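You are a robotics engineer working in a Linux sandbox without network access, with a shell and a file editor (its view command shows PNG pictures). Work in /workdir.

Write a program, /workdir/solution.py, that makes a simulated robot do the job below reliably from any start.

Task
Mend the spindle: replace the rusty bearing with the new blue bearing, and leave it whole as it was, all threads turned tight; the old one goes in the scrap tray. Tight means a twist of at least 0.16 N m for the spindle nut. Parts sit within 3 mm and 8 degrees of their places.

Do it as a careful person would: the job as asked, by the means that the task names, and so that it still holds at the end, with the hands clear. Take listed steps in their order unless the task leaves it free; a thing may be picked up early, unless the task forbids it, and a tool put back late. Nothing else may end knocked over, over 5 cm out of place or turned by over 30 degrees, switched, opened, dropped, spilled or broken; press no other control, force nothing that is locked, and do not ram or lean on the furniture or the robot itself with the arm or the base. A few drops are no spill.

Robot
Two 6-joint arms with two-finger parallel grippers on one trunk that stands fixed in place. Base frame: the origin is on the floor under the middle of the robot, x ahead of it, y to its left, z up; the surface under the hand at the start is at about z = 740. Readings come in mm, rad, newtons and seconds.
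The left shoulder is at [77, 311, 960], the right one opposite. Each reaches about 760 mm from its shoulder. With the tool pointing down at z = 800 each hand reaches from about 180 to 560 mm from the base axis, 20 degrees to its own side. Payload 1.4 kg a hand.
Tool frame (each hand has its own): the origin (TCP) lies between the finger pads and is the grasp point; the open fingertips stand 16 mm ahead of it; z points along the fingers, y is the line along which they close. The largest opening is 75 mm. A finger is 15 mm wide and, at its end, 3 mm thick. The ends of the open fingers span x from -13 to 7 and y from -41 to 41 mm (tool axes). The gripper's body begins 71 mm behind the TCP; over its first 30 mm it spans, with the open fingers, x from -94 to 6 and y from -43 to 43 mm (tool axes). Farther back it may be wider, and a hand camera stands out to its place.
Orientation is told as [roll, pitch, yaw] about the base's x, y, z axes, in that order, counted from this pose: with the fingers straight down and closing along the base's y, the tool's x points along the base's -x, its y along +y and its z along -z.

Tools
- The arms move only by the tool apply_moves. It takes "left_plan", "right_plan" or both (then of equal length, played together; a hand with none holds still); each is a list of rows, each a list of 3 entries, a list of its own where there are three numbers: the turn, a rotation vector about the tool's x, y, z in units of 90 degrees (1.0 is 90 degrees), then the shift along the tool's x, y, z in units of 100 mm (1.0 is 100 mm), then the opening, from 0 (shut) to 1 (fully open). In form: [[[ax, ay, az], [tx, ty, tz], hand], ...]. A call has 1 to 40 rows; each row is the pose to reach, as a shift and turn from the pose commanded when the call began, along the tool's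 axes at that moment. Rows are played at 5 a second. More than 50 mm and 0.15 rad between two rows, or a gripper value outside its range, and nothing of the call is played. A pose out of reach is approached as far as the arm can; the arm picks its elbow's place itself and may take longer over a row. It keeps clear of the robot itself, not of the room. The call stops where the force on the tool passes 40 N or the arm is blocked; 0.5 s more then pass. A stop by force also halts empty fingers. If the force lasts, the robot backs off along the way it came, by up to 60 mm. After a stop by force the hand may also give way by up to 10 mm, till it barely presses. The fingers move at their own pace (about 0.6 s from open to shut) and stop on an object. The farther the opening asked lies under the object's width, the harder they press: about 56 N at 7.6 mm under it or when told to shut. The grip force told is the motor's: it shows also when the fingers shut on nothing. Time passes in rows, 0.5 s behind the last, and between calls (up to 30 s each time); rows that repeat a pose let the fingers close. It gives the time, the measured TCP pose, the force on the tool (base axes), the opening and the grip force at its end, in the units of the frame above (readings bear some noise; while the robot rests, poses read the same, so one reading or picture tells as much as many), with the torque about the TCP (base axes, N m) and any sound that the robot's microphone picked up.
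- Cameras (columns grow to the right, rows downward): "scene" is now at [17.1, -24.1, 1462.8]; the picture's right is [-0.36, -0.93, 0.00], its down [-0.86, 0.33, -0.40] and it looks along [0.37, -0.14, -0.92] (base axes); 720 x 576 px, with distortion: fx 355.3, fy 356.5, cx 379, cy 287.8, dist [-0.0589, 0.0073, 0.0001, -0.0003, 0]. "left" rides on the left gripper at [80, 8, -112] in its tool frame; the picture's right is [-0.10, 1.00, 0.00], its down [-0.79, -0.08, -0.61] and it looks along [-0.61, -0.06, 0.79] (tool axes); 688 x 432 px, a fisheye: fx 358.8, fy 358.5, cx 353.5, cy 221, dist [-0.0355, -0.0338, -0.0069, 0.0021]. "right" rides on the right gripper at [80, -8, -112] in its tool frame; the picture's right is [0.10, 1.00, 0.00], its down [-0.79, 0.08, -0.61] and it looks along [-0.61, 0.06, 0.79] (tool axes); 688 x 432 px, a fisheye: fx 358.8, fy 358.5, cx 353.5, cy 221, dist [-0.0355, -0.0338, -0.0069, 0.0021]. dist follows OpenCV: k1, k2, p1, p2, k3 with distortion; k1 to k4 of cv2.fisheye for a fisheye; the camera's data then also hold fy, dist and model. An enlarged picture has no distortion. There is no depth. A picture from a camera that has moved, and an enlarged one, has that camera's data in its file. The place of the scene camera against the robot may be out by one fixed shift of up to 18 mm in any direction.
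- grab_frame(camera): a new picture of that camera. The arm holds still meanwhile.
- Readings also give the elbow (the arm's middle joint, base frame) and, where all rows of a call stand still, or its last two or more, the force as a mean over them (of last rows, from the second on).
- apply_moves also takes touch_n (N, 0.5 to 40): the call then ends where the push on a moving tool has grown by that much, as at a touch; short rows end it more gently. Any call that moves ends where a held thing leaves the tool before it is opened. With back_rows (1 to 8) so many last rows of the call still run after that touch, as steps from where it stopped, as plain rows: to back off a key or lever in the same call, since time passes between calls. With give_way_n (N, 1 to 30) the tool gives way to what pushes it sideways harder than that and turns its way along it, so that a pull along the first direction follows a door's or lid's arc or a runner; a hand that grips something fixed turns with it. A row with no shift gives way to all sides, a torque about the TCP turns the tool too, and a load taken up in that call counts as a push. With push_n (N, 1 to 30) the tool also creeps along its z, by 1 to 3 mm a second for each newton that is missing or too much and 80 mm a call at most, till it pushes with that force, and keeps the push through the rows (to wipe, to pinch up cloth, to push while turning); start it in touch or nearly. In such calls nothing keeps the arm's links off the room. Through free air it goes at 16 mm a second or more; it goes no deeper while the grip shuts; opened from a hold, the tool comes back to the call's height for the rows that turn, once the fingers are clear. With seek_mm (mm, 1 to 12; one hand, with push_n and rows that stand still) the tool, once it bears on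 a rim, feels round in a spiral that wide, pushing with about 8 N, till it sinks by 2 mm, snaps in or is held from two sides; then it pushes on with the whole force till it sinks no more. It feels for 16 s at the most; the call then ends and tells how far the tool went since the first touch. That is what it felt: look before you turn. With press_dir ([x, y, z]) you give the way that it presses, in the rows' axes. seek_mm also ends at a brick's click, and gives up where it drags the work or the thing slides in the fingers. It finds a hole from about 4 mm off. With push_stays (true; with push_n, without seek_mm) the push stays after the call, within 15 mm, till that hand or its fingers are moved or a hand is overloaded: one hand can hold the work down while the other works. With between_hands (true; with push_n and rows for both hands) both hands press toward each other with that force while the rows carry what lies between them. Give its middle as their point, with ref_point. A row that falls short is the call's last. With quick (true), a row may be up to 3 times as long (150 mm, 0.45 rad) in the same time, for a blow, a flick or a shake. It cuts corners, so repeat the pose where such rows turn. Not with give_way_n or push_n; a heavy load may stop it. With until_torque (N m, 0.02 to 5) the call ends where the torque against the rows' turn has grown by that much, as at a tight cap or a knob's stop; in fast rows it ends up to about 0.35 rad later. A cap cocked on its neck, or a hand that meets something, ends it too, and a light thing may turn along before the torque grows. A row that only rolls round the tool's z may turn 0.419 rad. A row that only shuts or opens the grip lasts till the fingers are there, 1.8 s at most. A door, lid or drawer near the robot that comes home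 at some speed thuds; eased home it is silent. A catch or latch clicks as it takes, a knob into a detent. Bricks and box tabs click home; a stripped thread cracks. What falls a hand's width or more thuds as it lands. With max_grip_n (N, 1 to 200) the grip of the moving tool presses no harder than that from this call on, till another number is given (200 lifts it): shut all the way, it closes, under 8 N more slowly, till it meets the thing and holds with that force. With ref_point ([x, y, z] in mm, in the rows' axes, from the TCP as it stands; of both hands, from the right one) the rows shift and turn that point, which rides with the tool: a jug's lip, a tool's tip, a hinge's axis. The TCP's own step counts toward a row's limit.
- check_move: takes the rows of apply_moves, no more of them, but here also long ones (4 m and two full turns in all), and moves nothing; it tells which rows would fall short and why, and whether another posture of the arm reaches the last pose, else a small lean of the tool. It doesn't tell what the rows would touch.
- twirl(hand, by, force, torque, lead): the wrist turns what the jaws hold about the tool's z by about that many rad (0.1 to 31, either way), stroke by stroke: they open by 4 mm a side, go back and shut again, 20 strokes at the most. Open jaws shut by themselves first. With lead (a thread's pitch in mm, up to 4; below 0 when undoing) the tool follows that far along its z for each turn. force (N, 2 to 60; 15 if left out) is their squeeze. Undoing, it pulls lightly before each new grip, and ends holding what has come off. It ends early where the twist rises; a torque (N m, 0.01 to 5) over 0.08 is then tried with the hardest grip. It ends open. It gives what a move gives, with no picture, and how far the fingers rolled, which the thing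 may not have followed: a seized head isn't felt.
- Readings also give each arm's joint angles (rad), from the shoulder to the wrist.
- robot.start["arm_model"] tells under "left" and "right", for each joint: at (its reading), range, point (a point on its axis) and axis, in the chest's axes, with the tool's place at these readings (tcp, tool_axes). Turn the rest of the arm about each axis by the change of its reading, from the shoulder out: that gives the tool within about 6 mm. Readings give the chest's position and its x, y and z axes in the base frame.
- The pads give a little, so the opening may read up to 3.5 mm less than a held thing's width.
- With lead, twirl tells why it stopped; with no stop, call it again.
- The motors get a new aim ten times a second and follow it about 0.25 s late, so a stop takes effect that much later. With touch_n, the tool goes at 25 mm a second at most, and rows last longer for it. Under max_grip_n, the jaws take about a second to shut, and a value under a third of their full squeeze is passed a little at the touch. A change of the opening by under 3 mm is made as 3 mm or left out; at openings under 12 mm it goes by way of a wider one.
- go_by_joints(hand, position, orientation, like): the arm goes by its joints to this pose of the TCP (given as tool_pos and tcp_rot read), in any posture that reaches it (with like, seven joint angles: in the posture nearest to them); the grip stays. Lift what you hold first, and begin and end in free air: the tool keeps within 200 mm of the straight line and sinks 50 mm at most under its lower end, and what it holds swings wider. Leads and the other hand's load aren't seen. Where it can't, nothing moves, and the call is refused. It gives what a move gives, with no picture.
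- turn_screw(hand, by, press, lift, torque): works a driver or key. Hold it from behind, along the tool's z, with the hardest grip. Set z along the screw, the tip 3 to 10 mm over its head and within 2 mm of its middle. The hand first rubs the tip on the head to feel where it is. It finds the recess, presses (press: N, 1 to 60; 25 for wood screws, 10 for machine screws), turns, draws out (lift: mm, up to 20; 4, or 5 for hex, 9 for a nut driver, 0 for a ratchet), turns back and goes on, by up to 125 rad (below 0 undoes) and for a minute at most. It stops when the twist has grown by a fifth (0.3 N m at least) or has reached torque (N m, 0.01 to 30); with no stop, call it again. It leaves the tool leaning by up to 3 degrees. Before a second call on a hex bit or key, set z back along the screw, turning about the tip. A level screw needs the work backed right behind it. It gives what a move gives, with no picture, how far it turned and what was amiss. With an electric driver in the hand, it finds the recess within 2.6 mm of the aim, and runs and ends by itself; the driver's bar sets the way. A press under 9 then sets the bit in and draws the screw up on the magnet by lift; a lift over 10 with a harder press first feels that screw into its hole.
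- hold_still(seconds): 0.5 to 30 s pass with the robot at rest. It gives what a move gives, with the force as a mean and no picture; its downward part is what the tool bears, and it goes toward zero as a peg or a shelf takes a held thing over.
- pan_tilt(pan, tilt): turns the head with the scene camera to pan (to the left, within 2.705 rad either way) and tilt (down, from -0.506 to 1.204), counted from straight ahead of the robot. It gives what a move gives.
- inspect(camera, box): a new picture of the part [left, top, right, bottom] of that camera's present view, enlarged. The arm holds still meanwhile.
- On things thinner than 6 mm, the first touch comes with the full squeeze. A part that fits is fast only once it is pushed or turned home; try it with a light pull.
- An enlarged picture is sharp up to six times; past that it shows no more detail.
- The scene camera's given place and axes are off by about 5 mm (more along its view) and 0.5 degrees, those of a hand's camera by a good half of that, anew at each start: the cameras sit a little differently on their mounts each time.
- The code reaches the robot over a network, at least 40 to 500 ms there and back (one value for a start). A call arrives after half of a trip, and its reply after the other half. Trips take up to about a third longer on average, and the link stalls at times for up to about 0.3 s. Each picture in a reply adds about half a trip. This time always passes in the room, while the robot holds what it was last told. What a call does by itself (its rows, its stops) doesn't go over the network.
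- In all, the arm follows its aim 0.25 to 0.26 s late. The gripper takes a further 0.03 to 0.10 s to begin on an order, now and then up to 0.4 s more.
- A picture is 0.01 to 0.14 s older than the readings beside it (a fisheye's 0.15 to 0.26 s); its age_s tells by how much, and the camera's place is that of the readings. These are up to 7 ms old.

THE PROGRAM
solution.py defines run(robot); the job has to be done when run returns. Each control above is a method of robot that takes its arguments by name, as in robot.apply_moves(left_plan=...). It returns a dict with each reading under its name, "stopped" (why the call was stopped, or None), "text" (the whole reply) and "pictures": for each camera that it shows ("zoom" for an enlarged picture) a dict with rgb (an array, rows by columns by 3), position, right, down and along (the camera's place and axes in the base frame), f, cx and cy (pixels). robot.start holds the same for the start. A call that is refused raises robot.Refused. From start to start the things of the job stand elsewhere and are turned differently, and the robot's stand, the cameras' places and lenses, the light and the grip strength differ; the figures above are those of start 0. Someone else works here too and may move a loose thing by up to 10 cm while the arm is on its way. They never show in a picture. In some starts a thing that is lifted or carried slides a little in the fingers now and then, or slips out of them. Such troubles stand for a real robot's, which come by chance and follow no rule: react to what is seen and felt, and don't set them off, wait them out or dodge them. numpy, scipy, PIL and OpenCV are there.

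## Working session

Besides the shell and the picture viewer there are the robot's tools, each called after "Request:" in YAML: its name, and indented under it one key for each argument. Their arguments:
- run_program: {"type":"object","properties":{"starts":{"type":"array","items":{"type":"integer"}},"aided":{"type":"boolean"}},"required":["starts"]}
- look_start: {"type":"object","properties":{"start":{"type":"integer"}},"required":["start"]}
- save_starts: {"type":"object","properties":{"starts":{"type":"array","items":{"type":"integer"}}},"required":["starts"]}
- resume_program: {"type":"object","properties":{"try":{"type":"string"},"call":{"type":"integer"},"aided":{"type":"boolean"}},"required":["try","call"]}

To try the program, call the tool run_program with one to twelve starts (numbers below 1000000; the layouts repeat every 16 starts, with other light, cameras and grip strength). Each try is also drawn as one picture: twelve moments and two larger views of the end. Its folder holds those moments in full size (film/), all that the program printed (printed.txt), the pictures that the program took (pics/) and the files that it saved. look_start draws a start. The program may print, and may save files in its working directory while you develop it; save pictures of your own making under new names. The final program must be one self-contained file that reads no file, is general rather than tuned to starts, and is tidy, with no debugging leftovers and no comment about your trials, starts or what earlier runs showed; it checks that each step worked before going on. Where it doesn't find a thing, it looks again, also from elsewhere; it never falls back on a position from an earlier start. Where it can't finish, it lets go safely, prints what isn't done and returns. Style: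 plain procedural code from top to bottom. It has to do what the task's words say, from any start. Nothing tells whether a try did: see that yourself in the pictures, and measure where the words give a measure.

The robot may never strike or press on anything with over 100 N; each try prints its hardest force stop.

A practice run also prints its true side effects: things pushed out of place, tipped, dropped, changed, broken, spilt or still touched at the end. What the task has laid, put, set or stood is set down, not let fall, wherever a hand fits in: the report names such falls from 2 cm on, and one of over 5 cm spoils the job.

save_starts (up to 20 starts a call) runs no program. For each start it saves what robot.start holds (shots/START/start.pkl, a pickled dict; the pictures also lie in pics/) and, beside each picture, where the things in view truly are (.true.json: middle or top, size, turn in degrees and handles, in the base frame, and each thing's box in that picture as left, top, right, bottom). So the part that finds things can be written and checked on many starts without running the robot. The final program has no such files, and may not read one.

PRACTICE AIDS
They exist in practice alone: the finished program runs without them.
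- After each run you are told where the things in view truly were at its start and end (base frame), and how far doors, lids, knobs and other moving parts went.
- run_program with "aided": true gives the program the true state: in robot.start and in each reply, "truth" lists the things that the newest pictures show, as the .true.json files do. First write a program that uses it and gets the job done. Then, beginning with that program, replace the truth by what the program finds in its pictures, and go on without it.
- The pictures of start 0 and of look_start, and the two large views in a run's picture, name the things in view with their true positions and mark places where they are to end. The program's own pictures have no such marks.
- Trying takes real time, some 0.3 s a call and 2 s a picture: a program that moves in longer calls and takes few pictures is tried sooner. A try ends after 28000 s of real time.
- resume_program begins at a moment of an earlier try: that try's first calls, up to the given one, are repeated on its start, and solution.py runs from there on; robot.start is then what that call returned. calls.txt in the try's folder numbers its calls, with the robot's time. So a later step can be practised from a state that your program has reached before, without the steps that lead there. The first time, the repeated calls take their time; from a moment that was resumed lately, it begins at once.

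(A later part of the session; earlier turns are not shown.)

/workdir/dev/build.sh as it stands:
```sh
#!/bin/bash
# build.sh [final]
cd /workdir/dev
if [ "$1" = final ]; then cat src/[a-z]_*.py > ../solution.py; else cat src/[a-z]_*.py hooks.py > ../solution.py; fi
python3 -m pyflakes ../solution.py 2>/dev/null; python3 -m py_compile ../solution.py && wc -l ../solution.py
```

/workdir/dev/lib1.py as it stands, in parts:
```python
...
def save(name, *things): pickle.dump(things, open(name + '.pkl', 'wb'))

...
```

```bash
cd /workdir/runs/046_start123; grep -v truth log.txt | awk '$1>=195 && $1<=325' | grep -v "settle\|play\|travel\|jaws" | cut -c1-170 | head -120
```

```text
 195 1734.1       fit sight 0.65 shift [0.4 0.7 0.1] turn [0.3 0.2 0.1]
 195 1734.1       fit look_at 0.72 shift [-0.  -0.1  0.1] turn [-0.2 -0.1  0.5]
 195 1734.1     note_pose pulley [-0.1  0.4 88.1] tilt 0.1 yaw 1.0 seated True
 199 1746.4    lay_aside left
 201 1750.5       fit check_hold 0.64 shift [0.7 0.1 0.8] turn [ 0.1 -0.4 -0.5]
 203 1757.7     looks_bare True
 203 1757.7     set_down left
 208 1775.3      touch_down n3 l [-123.3    1.1   14.7] [  0.  -25.1  -6.6] w48.8 tw-0.04 foot [-118.9    0.7   -9.2] tilt 0.9 yaw -0.2
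 208 1775.3      leave left
 211 1780.0         fit look_at 0.56 shift [-0.4 -1.4  0.3] turn [0.3 0.8 0.1]
 211 1780.0         fit way_up 0.56 shift [-0.  0.  0.] turn [0.  0.  0.1]
 211 1780.0       note_pose pulley [-119.3   -0.7   21. ] tilt 180.0 yaw 0.0 seated False
 211 1780.0   carry pulley aside
 211 1780.0    plan left [-117.7    4.8   17.7] [ 0.  35.  73.2] aside
 214 1789.8    recognise pulley 0.95 [-122.3   -1.    -4.9] tilt 0
 214 1789.8      fit way_up 0.69 shift [-0.   0.  -0.3] turn [-0.   0.1  0. ]
 214 1789.8    note_pose pulley [-122.1   -1.    24.7] tilt 179.5 yaw -1.0 seated False
 214 1789.8    plan left [-120.6    4.5   21.2] [ 0.  35.  73.1] aside
 214 1789.8    take left pulley
 218 1806.8       fit look_at 0.68 shift [ 1.5  1.8 -0.8] turn [ 0.2  0.  -0.2]
 218 1806.8       fit way_up 0.68 shift [ 0. -0. -0.] turn [ 0.   0.1 -0.2]
 218 1806.8     note_pose pulley [-120.6    0.9   23.9] tilt 179.4 yaw -1.3 seated False
 222 1818.6    lay_aside left
 224 1823.2       fit check_hold 0.68 shift [ 1.3 -0.2  0.3] turn [-0.1  0.  -1.4]
 226 1834.6     looks_bare True
 226 1834.6     set_down left
 230 1849.0      touch_down n2 l [-92.3 216.1  31. ] [  2.2 -52.3 -65.9] w48.0 tw0.0 foot [-94.6 220.8  24.5] tilt 92.8 yaw -73.1
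 230 1849.0      leave left
 233 1853.7       recognise pulley 0.59 [-90.1 190.8  24.9] tilt 90
 233 1853.7       note_pose pulley [-90.1 190.8  24.9] tilt 90.0 yaw 116.8 seated False
 233 1853.7   carry pulley aside
 233 1853.7    plan left [-98.7 208.   34.3] [  0.   20.  116.8] aside
 237 1872.7    recognise pulley 0.38 [-101.3  214.7   25.3] tilt 91
 237 1872.7   PRINT Trying again: the pulley isn't where it was
 237 1872.7   seek pulley
 237 1872.7    survey 
 240 1885.1     recognise pulley 0.54 [-101.2  214.9   25. ] tilt 90
 240 1885.1     note_pose pulley [-101.2  214.9   25. ] tilt 90.2 yaw -63.4 seated False
 240 1885.1   carry pulley aside
 240 1885.1    plan left [-92.6 197.7  34.3] [  0.   20.  -63.4] aside
 243 1897.5    recognise pulley 0.37 [-103.1  217.    26.4] tilt 91
 243 1897.5   PRINT Trying again: the pulley isn't where it was
 243 1897.5   seek pulley
 243 1897.5    survey 
 246 1911.3     recognise pulley 0.54 [-101.2  214.8   25. ] tilt 90
 246 1911.3     note_pose pulley [-101.2  214.8   25. ] tilt 90.2 yaw -63.4 seated False
 246 1911.3   carry pulley aside
 246 1911.3    plan left [-92.6 197.6  34.3] [  0.   20.  -63.4] aside
 249 1923.8    recognise pulley 0.36 [-102.9  216.5   26.6] tilt 91
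 249 1923.8   PRINT Trying again: the pulley isn't where it was
 249 1923.8   seek pulley
 249 1923.8    survey 
 252 1936.9     recognise pulley 0.54 [-101.2  214.9   25. ] tilt 90
 252 1936.9     note_pose pulley [-101.2  214.9   25. ] tilt 90.2 yaw -63.4 seated False
 252 1936.9   carry pulley aside
 252 1936.9    plan left [-91.2 195.   32.6] [  0.  -40.  116.6] aside
 255 1950.2    recognise pulley 0.59 [-102.7  214.5   25.7] tilt 91
 255 1950.2    note_pose pulley [-102.7  214.5   25.7] tilt 90.8 yaw -63.6 seated False
 255 1950.2    plan left [-92.8 194.6  33.1] [  0.  -40.  116.4] aside
 255 1950.2    take left pulley
 259 1970.8       fit look_at 0.77 shift [ 0.1  1.6 -0.5] turn [-1.  -0.6  0.2]
 259 1970.8     note_pose pulley [-102.6  216.1   25.2] tilt 89.6 yaw -63.4 seated False
 262 1979.2    lay_aside left
 264 1983.9       fit check_hold 0.79 shift [0.4 0.1 0.9] turn [ 0.1  0.9 -0.2]
 266 1991.7     looks_bare True
 266 1991.7     set_down left
 270 2006.2      touch_down n2 l [-98.6  76.   25.6] [-0.2 41.8 85.1] w48.0 tw0.03 foot [-99.   72.1   2.2] tilt 7.0 yaw -94.3
 270 2006.2      leave left
 273 2010.9       recognise pulley 0.96 [-99.3  71.3   1.6] tilt 0
 273 2010.9         fit way_up 0.96 shift [-0.1 -0.   0.1] turn [-0.   0.1  0.4]
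 273 2010.9       note_pose pulley [-99.4  71.3   1.7] tilt 0.4 yaw 7.0 seated False
 273 2010.9   carry pulley spindle
 273 2010.9    plan left [-103.5   71.    25.4] [  0.  -25.    4.7] spindle
 276 2027.6    recognise pulley 0.70 [-98.3  71.7  -1.3] tilt 0
 276 2027.6      fit way_up 0.69 shift [ 0.1  0.  -0.1] turn [-0.  -0.   0.6]
 276 2027.6    note_pose pulley [-98.3  71.7  -1.3] tilt 0.3 yaw 8.3 seated False
 276 2027.6    plan left [-102.4   71.3   22.4] [  0.  -25.    4.7] spindle
 276 2027.6    take left pulley
 281 2051.8       fit look_at 0.69 shift [ 0.5  1.  -0.5] turn [-0.1 -0.   0.7]
 281 2051.8       fit way_up 0.69 shift [ 0.  0. -0.] turn [-0.   0.   0.3]
 281 2051.8     note_pose pulley [-97.8  72.7  -1.8] tilt 0.2 yaw 9.3 seated False
 283 2057.6    slide_on left
 285 2062.2       fit check_hold 0.75 shift [0.7 0.2 0.1] turn [-0.1  0.1  0.2]
 286 2068.1     line_up left
 288 2071.1        fit check_hold 0.76 shift [-0.1  0.   0.2] turn [-0.1 -0.1 -0. ]
 288 2071.1        fit sight 0.72 shift [-0.6  0.5  0.3] turn [ 0.3 -0.1  0.2]
 298 2104.5     leave left
 301 2109.3        fit sight 0.73 shift [ 0.5  1.3 -0.3] turn [ 0.2 -0.1  0.2]
 301 2109.3        fit look_at 0.82 shift [-1.1  0.5  0.4] turn [-0.2  0.6 -1. ]
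 301 2109.3      note_pose pulley [ 0.1  0.4 90.1] tilt 0.1 yaw -0.7 seated True
 301 2109.3  fasten nut pulley
 301 2109.3   carry nut spindle
 301 2109.3    plan left [-27.9 120.9  20.6] [ -0.  -25.   10.2] spindle
 304 2116.9    recognise nut 0.85 [-24.1 121.    0.1] tilt 0
 304 2116.9    note_pose nut [-24.1 121.    0.1] tilt 0.2 yaw 0.0 seated False
 304 2116.9    plan left [-28.3 120.3  19.6] [  0.  -25.   10.2] spindle
 304 2116.9    take left nut
 308 2130.2       fit look_at 0.05 shift [ 0.  -0.8 -0.1] turn [0.1 0.  0. ]
 308 2130.2  PRINT Trying again: the nut isn't where it was
 308 2130.2  seek nut
 308 2130.2   survey 
 311 2137.8    recognise nut 0.76 [ 32.7 106.6  -0. ] tilt 0
 311 2137.8    note_pose nut [ 32.7 106.6  -0. ] tilt 0.2 yaw 0.0 seated False
 311 2137.8  fasten nut pulley
 311 2137.8   carry nut spindle
 311 2137.8    plan left [ 28.4 106.8  19.4] [ -0.  -25.   -2.6] spindle
 314 2148.0    recognise nut 0.87 [ 32.7 106.3   0.7] tilt 0
 314 2148.0    note_pose nut [ 32.7 106.3   0.7] tilt 0.4 yaw -0.0 seated False
 314 2148.0    plan left [ 28.4 106.6  20.1] [  0.  -25.   -2.6] spindle
 314 2148.0    take left nut
 318 2161.5       fit look_at 0.82 shift [-0.1  0.8 -0.2] turn [ 0.  -0.3  0. ]
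 318 2161.5     note_pose nut [ 32.5 107.1   0.4] tilt 0.6 yaw -0.0 seated False
 321 2169.8    start_thread left
 323 2174.5       fit check_hold 0.77 shift [-0.5  0.   0.4] turn [ 0.1 -0.1 -0.5]
 324 2180.3     line_up left
```

```bash
cd /workdir/dev; ./build.sh final; python3 lint.py; cp ../solution.py final_047.py; cp -r src src_047; grep -n "open(\|truth\|pickle\|start[0-9]" ../solution.py
```

```text
1660 ../solution.py
unused top ['run'] dups []
long []
nodoc ['run']
```

Request:
run_program:
  starts: [200,201,202,203,204,205,206,207,208,209,210,211]
  aided: false

```text
start 200: the program ran to its end; ended at 1598 s after 449 calls; force stops 0; side effects: none; picture: runs/047_start200/film.png
truly, at the start (base frame, mm): blue bearing middle [319.0, 76.0, 746.0], turned 3.0 degrees; spindle housing middle [430.0, 150.0, 807.0], turned -90.0 degrees; belt pulley middle [430.0, 150.0, 841.0], turned -90.0 degrees; spindle nut middle [430.0, 150.0, 861.0], turned -90.0 degrees; scrap tray top [477.0, -2.0, 744.0], turned 113.0 degrees; scrap tray middle [477.0, -2.0, 753.0], turned 113.0 degrees
truly, at the end (base frame, mm): blue bearing middle [430.0, 150.0, 788.0], turned 23.0 degrees; bearing spacer middle [430.0, 150.0, 806.0], turned -130.0 degrees; blue bearing middle [430.0, 150.0, 824.0], turned -89.0 degrees; spindle housing middle [431.0, 150.0, 807.0], turned -89.0 degrees; belt pulley middle [430.0, 150.0, 841.0], turned -90.0 degrees; spindle nut middle [430.0, 150.0, 861.0], turned -17.0 degrees; rusty bearing middle [481.0, -4.0, 750.0], turned -104.0 degrees; scrap tray top [477.0, -2.0, 744.0], turned 113.0 degrees
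The spindle is mended.

start 201: the program ran to its end; ended at 1765 s after 572 calls; force stops 0; side effects: none; picture: runs/047_start201/film.png
truly, at the start (base frame, mm): blue bearing middle [604.0, -10.0, 746.0], turned 144.0 degrees; spindle housing middle [530.0, 150.0, 807.0], turned -90.0 degrees; belt pulley middle [530.0, 150.0, 841.0], turned -90.0 degrees; spindle nut middle [530.0, 150.0, 861.0], turned -90.0 degrees; scrap tray top [452.0, -153.0, 744.0], turned 62.0 degrees; scrap tray middle [452.0, -153.0, 753.0], turned 62.0 degrees
truly, at the end (base frame, mm): blue bearing middle [530.0, 150.0, 788.0], turned 160.0 degrees; spindle housing middle [531.0, 150.0, 807.0], turned -90.0 degrees; belt pulley middle [530.0, 150.0, 841.0], turned -91.0 degrees; spindle nut middle [530.0, 150.0, 861.0], turned -27.0 degrees; rusty bearing middle [455.0, -157.0, 750.0], turned -121.0 degrees; scrap tray top [452.0, -153.0, 744.0], turned 62.0 degrees
Trying again: the spacer slipped out of the fingers
The spindle is mended.

start 202: the program ran to its end; ended at 1527 s after 463 calls; force stops 0; side effects: none; picture: runs/047_start202/film.png
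truly, at the start (base frame, mm): blue bearing middle [307.0, 163.0, 746.0], turned 75.0 degrees; spindle housing middle [430.0, 150.0, 807.0], turned -90.0 degrees; belt pulley middle [430.0, 150.0, 841.0], turned -90.0 degrees; spindle nut middle [430.0, 150.0, 861.0], turned -90.0 degrees; scrap tray top [406.0, -132.0, 744.0], turned -153.0 degrees; scrap tray middle [406.0, -132.0, 753.0], turned -153.0 degrees
truly, at the end (base frame, mm): spindle housing middle [430.0, 150.0, 807.0], turned -90.0 degrees; belt pulley middle [430.0, 150.0, 841.0], turned -90.0 degrees; spindle nut middle [430.0, 150.0, 861.0], turned -9.0 degrees; rusty bearing middle [409.0, -134.0, 750.0], turned -121.0 degrees; scrap tray top [406.0, -132.0, 744.0], turned -153.0 degrees
Trying again: the pulley slipped out of the fingers
The spindle is mended.

start 203: the program ran to its end; ended at 1603 s after 516 calls; force stops 0; side effects: none; picture: runs/047_start203/film.png
truly, at the start (base frame, mm): blue bearing middle [429.0, -46.0, 746.0], turned 80.0 degrees; spindle housing middle [530.0, 250.0, 807.0], turned -90.0 degrees; belt pulley middle [530.0, 250.0, 841.0], turned -90.0 degrees; spindle nut middle [530.0, 250.0, 861.0], turned -90.0 degrees; scrap tray top [449.0, 113.0, 744.0], turned -169.0 degrees; scrap tray middle [449.0, 113.0, 753.0], turned -169.0 degrees
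truly, at the end (base frame, mm): blue bearing middle [530.0, 250.0, 788.0], turned 127.0 degrees; blue bearing middle [530.0, 250.0, 824.0], turned -89.0 degrees; spindle housing middle [531.0, 251.0, 807.0], turned -89.0 degrees; belt pulley middle [530.0, 250.0, 841.0], turned -90.0 degrees; spindle nut middle [530.0, 250.0, 861.0], turned 3.0 degrees; rusty bearing middle [454.0, 108.0, 750.0], turned -109.0 degrees; scrap tray top [449.0, 113.0, 744.0], turned -169.0 degrees
Trying again: the new bearing isn't where it was
Trying again: the upper bearing slipped out of the fingers
The spindle is mended.

start 204: the program ran to its end; ended at 1555 s after 458 calls; force stops 0; side effects: none; picture: runs/047_start204/film.png
truly, at the start (base frame, mm): blue bearing middle [509.0, -71.0, 746.0], turned -77.0 degrees; spindle housing middle [480.0, 200.0, 807.0], turned -90.0 degrees; belt pulley middle [480.0, 200.0, 841.0], turned -90.0 degrees; spindle nut middle [480.0, 200.0, 861.0], turned -90.0 degrees; scrap tray top [361.0, 125.0, 744.0], turned -53.0 degrees; scrap tray middle [361.0, 125.0, 753.0], turned -53.0 degrees
truly, at the end (base frame, mm): bearing spacer middle [480.0, 200.0, 806.0], turned -89.0 degrees; blue bearing middle [480.0, 200.0, 824.0], turned -86.0 degrees; spindle housing middle [481.0, 200.0, 807.0], turned -85.0 degrees; belt pulley middle [480.0, 200.0, 841.0], turned -90.0 degrees; spindle nut middle [480.0, 200.0, 861.0], turned 22.0 degrees; rusty bearing middle [358.0, 126.0, 750.0], turned -107.0 degrees; scrap tray top [361.0, 125.0, 744.0], turned -53.0 degrees
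Trying again: the housing isn't where it was
The spindle is mended.

start 205: the program ran to its end; ended at 1450 s after 442 calls; force stops 0; side effects: none; picture: runs/047_start205/film.png
truly, at the start (base frame, mm): blue bearing middle [317.0, -33.0, 746.0], turned 9.0 degrees; spindle housing middle [430.0, 50.0, 807.0], turned -90.0 degrees; belt pulley middle [430.0, 50.0, 841.0], turned -90.0 degrees; spindle nut middle [430.0, 50.0, 861.0], turned -90.0 degrees; scrap tray top [494.0, -82.0, 744.0], turned -13.0 degrees; scrap tray middle [494.0, -82.0, 753.0], turned -13.0 degrees
truly, at the end (base frame, mm): bearing spacer middle [430.0, 50.0, 806.0], turned -91.0 degrees; spindle housing middle [430.0, 50.0, 807.0], turned -94.0 degrees; belt pulley middle [430.0, 50.0, 841.0], turned -89.0 degrees; spindle nut middle [430.0, 50.0, 861.0], turned -9.0 degrees; rusty bearing middle [499.0, -88.0, 750.0], turned -97.0 degrees; scrap tray top [494.0, -82.0, 744.0], turned -13.0 degrees
The spindle is mended.

start 206: the program ran to its end; ended at 1678 s after 505 calls; force stops 0; side effects: none; picture: runs/047_start206/film.png
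truly, at the start (base frame, mm): blue bearing middle [417.0, 10.0, 746.0], turned 9.0 degrees; spindle housing middle [480.0, 200.0, 807.0], turned -90.0 degrees; belt pulley middle [480.0, 200.0, 841.0], turned -90.0 degrees; spindle nut middle [480.0, 200.0, 861.0], turned -90.0 degrees; scrap tray top [560.0, -100.0, 744.0], turned -90.0 degrees; scrap tray middle [560.0, -100.0, 753.0], turned -90.0 degrees
truly, at the end (base frame, mm): blue bearing middle [480.0, 200.0, 788.0], turned 35.0 degrees; spindle housing middle [480.0, 200.0, 807.0], turned -91.0 degrees; belt pulley middle [480.0, 200.0, 841.0], turned -90.0 degrees; spindle nut middle [480.0, 200.0, 861.0], turned 13.0 degrees; rusty bearing middle [559.0, -102.0, 750.0], turned -144.0 degrees; scrap tray top [560.0, -100.0, 744.0], turned -90.0 degrees
The spindle is mended.

start 207: the program ran to its end; ended at 1614 s after 501 calls; force stops 0; side effects: none; picture: runs/047_start207/film.png
truly, at the start (base frame, mm): blue bearing middle [358.0, -95.0, 746.0], turned -135.0 degrees; spindle housing middle [430.0, 100.0, 807.0], turned -90.0 degrees; belt pulley middle [430.0, 100.0, 841.0], turned -90.0 degrees; spindle nut middle [430.0, 100.0, 861.0], turned -90.0 degrees; scrap tray top [510.0, -200.0, 744.0], turned -90.0 degrees; scrap tray middle [510.0, -200.0, 753.0], turned -90.0 degrees
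truly, at the end (base frame, mm): blue bearing middle [430.0, 100.0, 788.0], turned -109.0 degrees; spindle housing middle [430.0, 100.0, 807.0], turned -91.0 degrees; belt pulley middle [430.0, 100.0, 841.0], turned -90.0 degrees; spindle nut middle [430.0, 100.0, 861.0], turned -19.0 degrees; rusty bearing middle [512.0, -202.0, 750.0], turned -134.0 degrees; scrap tray top [510.0, -200.0, 744.0], turned -90.0 degrees
The spindle is mended.

start 208: the program ran to its end; ended at 1450 s after 439 calls; force stops 0; side effects: none; picture: runs/047_start208/film.png
truly, at the start (base frame, mm): blue bearing middle [273.0, 10.0, 746.0], turned 130.0 degrees; spindle housing middle [380.0, 50.0, 807.0], turned -90.0 degrees; belt pulley middle [380.0, 50.0, 841.0], turned -90.0 degrees; spindle nut middle [380.0, 50.0, 861.0], turned -90.0 degrees; scrap tray top [432.0, -107.0, 744.0], turned -133.0 degrees; scrap tray middle [432.0, -107.0, 753.0], turned -133.0 degrees
truly, at the end (base frame, mm): blue bearing middle [380.0, 50.0, 824.0], turned -91.0 degrees; spindle housing middle [381.0, 50.0, 807.0], turned -89.0 degrees; belt pulley middle [380.0, 50.0, 841.0], turned -89.0 degrees; spindle nut middle [380.0, 50.0, 861.0], turned 5.0 degrees; rusty bearing middle [435.0, -111.0, 750.0], turned -99.0 degrees; scrap tray top [432.0, -107.0, 744.0], turned -133.0 degrees
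The spindle is mended.

start 209: the program ran to its end; ended at 1680 s after 497 calls; force stops 0; side effects: none; picture: runs/047_start209/film.png
truly, at the start (base frame, mm): blue bearing middle [526.0, 247.0, 746.0], turned 56.0 degrees; spindle housing middle [430.0, 200.0, 807.0], turned -90.0 degrees; belt pulley middle [430.0, 200.0, 841.0], turned -90.0 degrees; spindle nut middle [430.0, 200.0, 861.0], turned -90.0 degrees; scrap tray top [510.0, -100.0, 744.0], turned -90.0 degrees; scrap tray middle [510.0, -100.0, 753.0], turned -90.0 degrees
truly, at the end (base frame, mm): blue bearing middle [430.0, 200.0, 788.0], turned 47.0 degrees; spindle housing middle [430.0, 200.0, 807.0], turned -90.0 degrees; belt pulley middle [430.0, 200.0, 841.0], turned -90.0 degrees; spindle nut middle [430.0, 200.0, 861.0], turned -7.0 degrees; rusty bearing middle [513.0, -102.0, 750.0], turned -134.0 degrees; scrap tray top [510.0, -100.0, 744.0], turned -90.0 degrees
Trying again: the upper bearing isn't where it was
The spindle is mended.

start 210: the program ran to its end; ended at 1515 s after 471 calls; force stops 0; side effects: none; picture: runs/047_start210/film.png
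truly, at the start (base frame, mm): blue bearing middle [427.0, 198.0, 746.0], turned 139.0 degrees; spindle housing middle [530.0, 200.0, 807.0], turned -90.0 degrees; belt pulley middle [530.0, 200.0, 841.0], turned -90.0 degrees; spindle nut middle [530.0, 200.0, 861.0], turned -90.0 degrees; scrap tray top [514.0, 55.0, 744.0], turned 179.0 degrees; scrap tray middle [514.0, 55.0, 753.0], turned 179.0 degrees
truly, at the end (base frame, mm): blue bearing middle [530.0, 200.0, 788.0], turned 143.0 degrees; blue bearing middle [530.0, 200.0, 824.0], turned -91.0 degrees; spindle housing middle [530.0, 199.0, 807.0], turned -91.0 degrees; belt pulley middle [530.0, 200.0, 841.0], turned -90.0 degrees; spindle nut middle [530.0, 200.0, 861.0], turned 0.0 degrees; rusty bearing middle [516.0, 53.0, 750.0], turned -107.0 degrees; scrap tray top [514.0, 55.0, 744.0], turned 179.0 degrees
Trying again: the spacer isn't where it was
The spindle is mended.

start 211: the program ran to its end; ended at 1629 s after 482 calls; force stops 0; side effects: none; picture: runs/047_start211/film.png
truly, at the start (base frame, mm): blue bearing middle [386.0, 203.0, 746.0], turned 63.0 degrees; spindle housing middle [480.0, 250.0, 807.0], turned -90.0 degrees; belt pulley middle [480.0, 250.0, 841.0], turned -90.0 degrees; spindle nut middle [480.0, 250.0, 861.0], turned -90.0 degrees; scrap tray top [516.0, 45.0, 744.0], turned -175.0 degrees; scrap tray middle [516.0, 45.0, 753.0], turned -175.0 degrees
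truly, at the end (base frame, mm): bearing spacer middle [480.0, 250.0, 806.0], turned -89.0 degrees; spindle housing middle [480.0, 250.0, 807.0], turned -90.0 degrees; belt pulley middle [480.0, 250.0, 841.0], turned -90.0 degrees; spindle nut middle [480.0, 250.0, 861.0], turned -104.0 degrees; rusty bearing middle [516.0, 43.0, 750.0], turned -111.0 degrees; scrap tray top [516.0, 45.0, 744.0], turned -175.0 degrees
Trying again: the nut slipped out of the fingers
Trying again: the nut slipped out of the fingers
The spindle is mended.
```

```bash
cd /workdir/runs; ls 047_start211; tail -25 047_start211/calls.txt | cut -c1-260; cat 047_start211/printed.txt
```

```text
calls.txt
film
film.png
pics
printed.txt
solution.py
458 1552.9 s apply_moves
459 1563.3 s apply_moves
460 1564.8 s apply_moves
461 1571.5 s apply_moves
462 1574.7 s apply_moves
463 1577.4 s apply_moves
464 1586.8 s apply_moves
465 1588.3 s apply_moves
466 1594.9 s apply_moves
467 1598.1 s apply_moves
468 1600.7 s apply_moves
469 1607.2 s apply_moves
470 1608.1 s apply_moves
471 1609.1 s apply_moves
472 1610.0 s apply_moves
473 1611.0 s apply_moves
474 1612.0 s apply_moves
475 1613.0 s apply_moves
476 1613.9 s apply_moves
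477 1614.9 s apply_moves
478 1615.8 s apply_moves
479 1617.7 s apply_moves
480 1621.2 s apply_moves
481 1621.4 s inspect
482 1628.6 s apply_moves
Trying again: the nut slipped out of the fingers
Trying again: the nut slipped out of the fingers
The spindle is mended.
```

View /workdir/runs/047_start211/film.png

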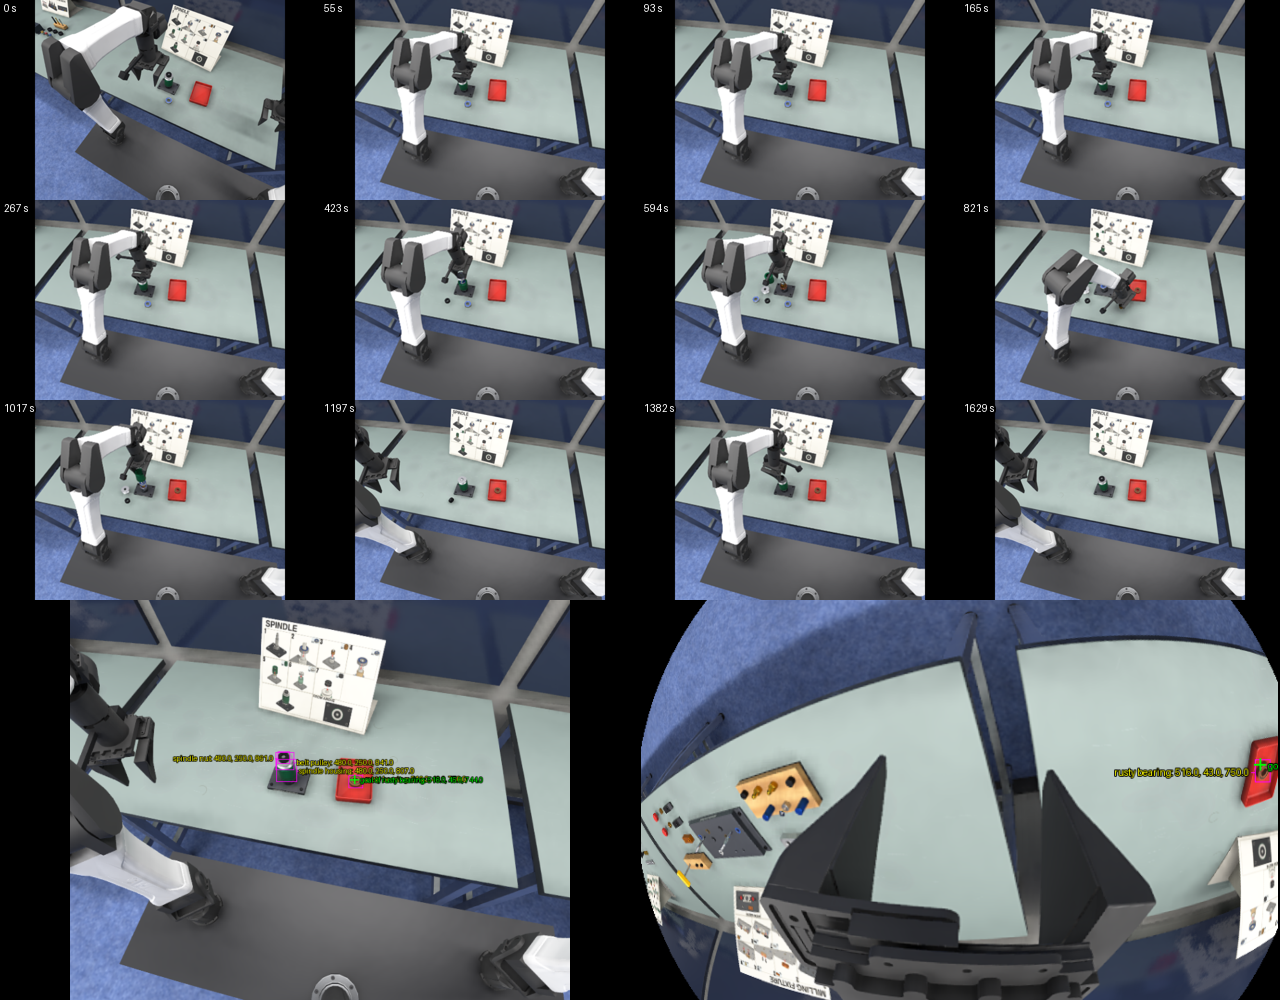

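```bash
cd /workdir/runs; ls 047_start200/film | tail -4; ls 047_start200/pics | tail -4; cat > /tmp/m.py <<'E'
from PIL import Image, ImageDraw
import glob
a=Image.new('RGB',(1500,1200)); b=Image.new('RGB',(1500,1086))
for k,s in enumerate(range(200,212)):
    f=Image.open(f'047_start{s}/film.png').crop((150,680,500,920)).resize((500,300)); ImageDraw.Draw(f).text((4,4),str(s),fill='red')
    a.paste(f,(k%3*500,k//3*300))
    p=sorted(glob.glob(f'047_start{s}/pics/*zoom*.png'))[-1]
    z=Image.open(p).convert('RGB').resize((375,362)); ImageDraw.Draw(z).text((4,4),str(s),fill='red')
    b.paste(z,(k%4*375,k//4*362))
a.save('/tmp/ends047.png'); b.save('/tmp/zooms047.png')
E
python3 /tmp/m.py
```

```text
08_968s.png
09_1141s.png
10_1418s.png
11_1598s.png
477_zoom.json
477_zoom.png
506_zoom.json
506_zoom.png
```

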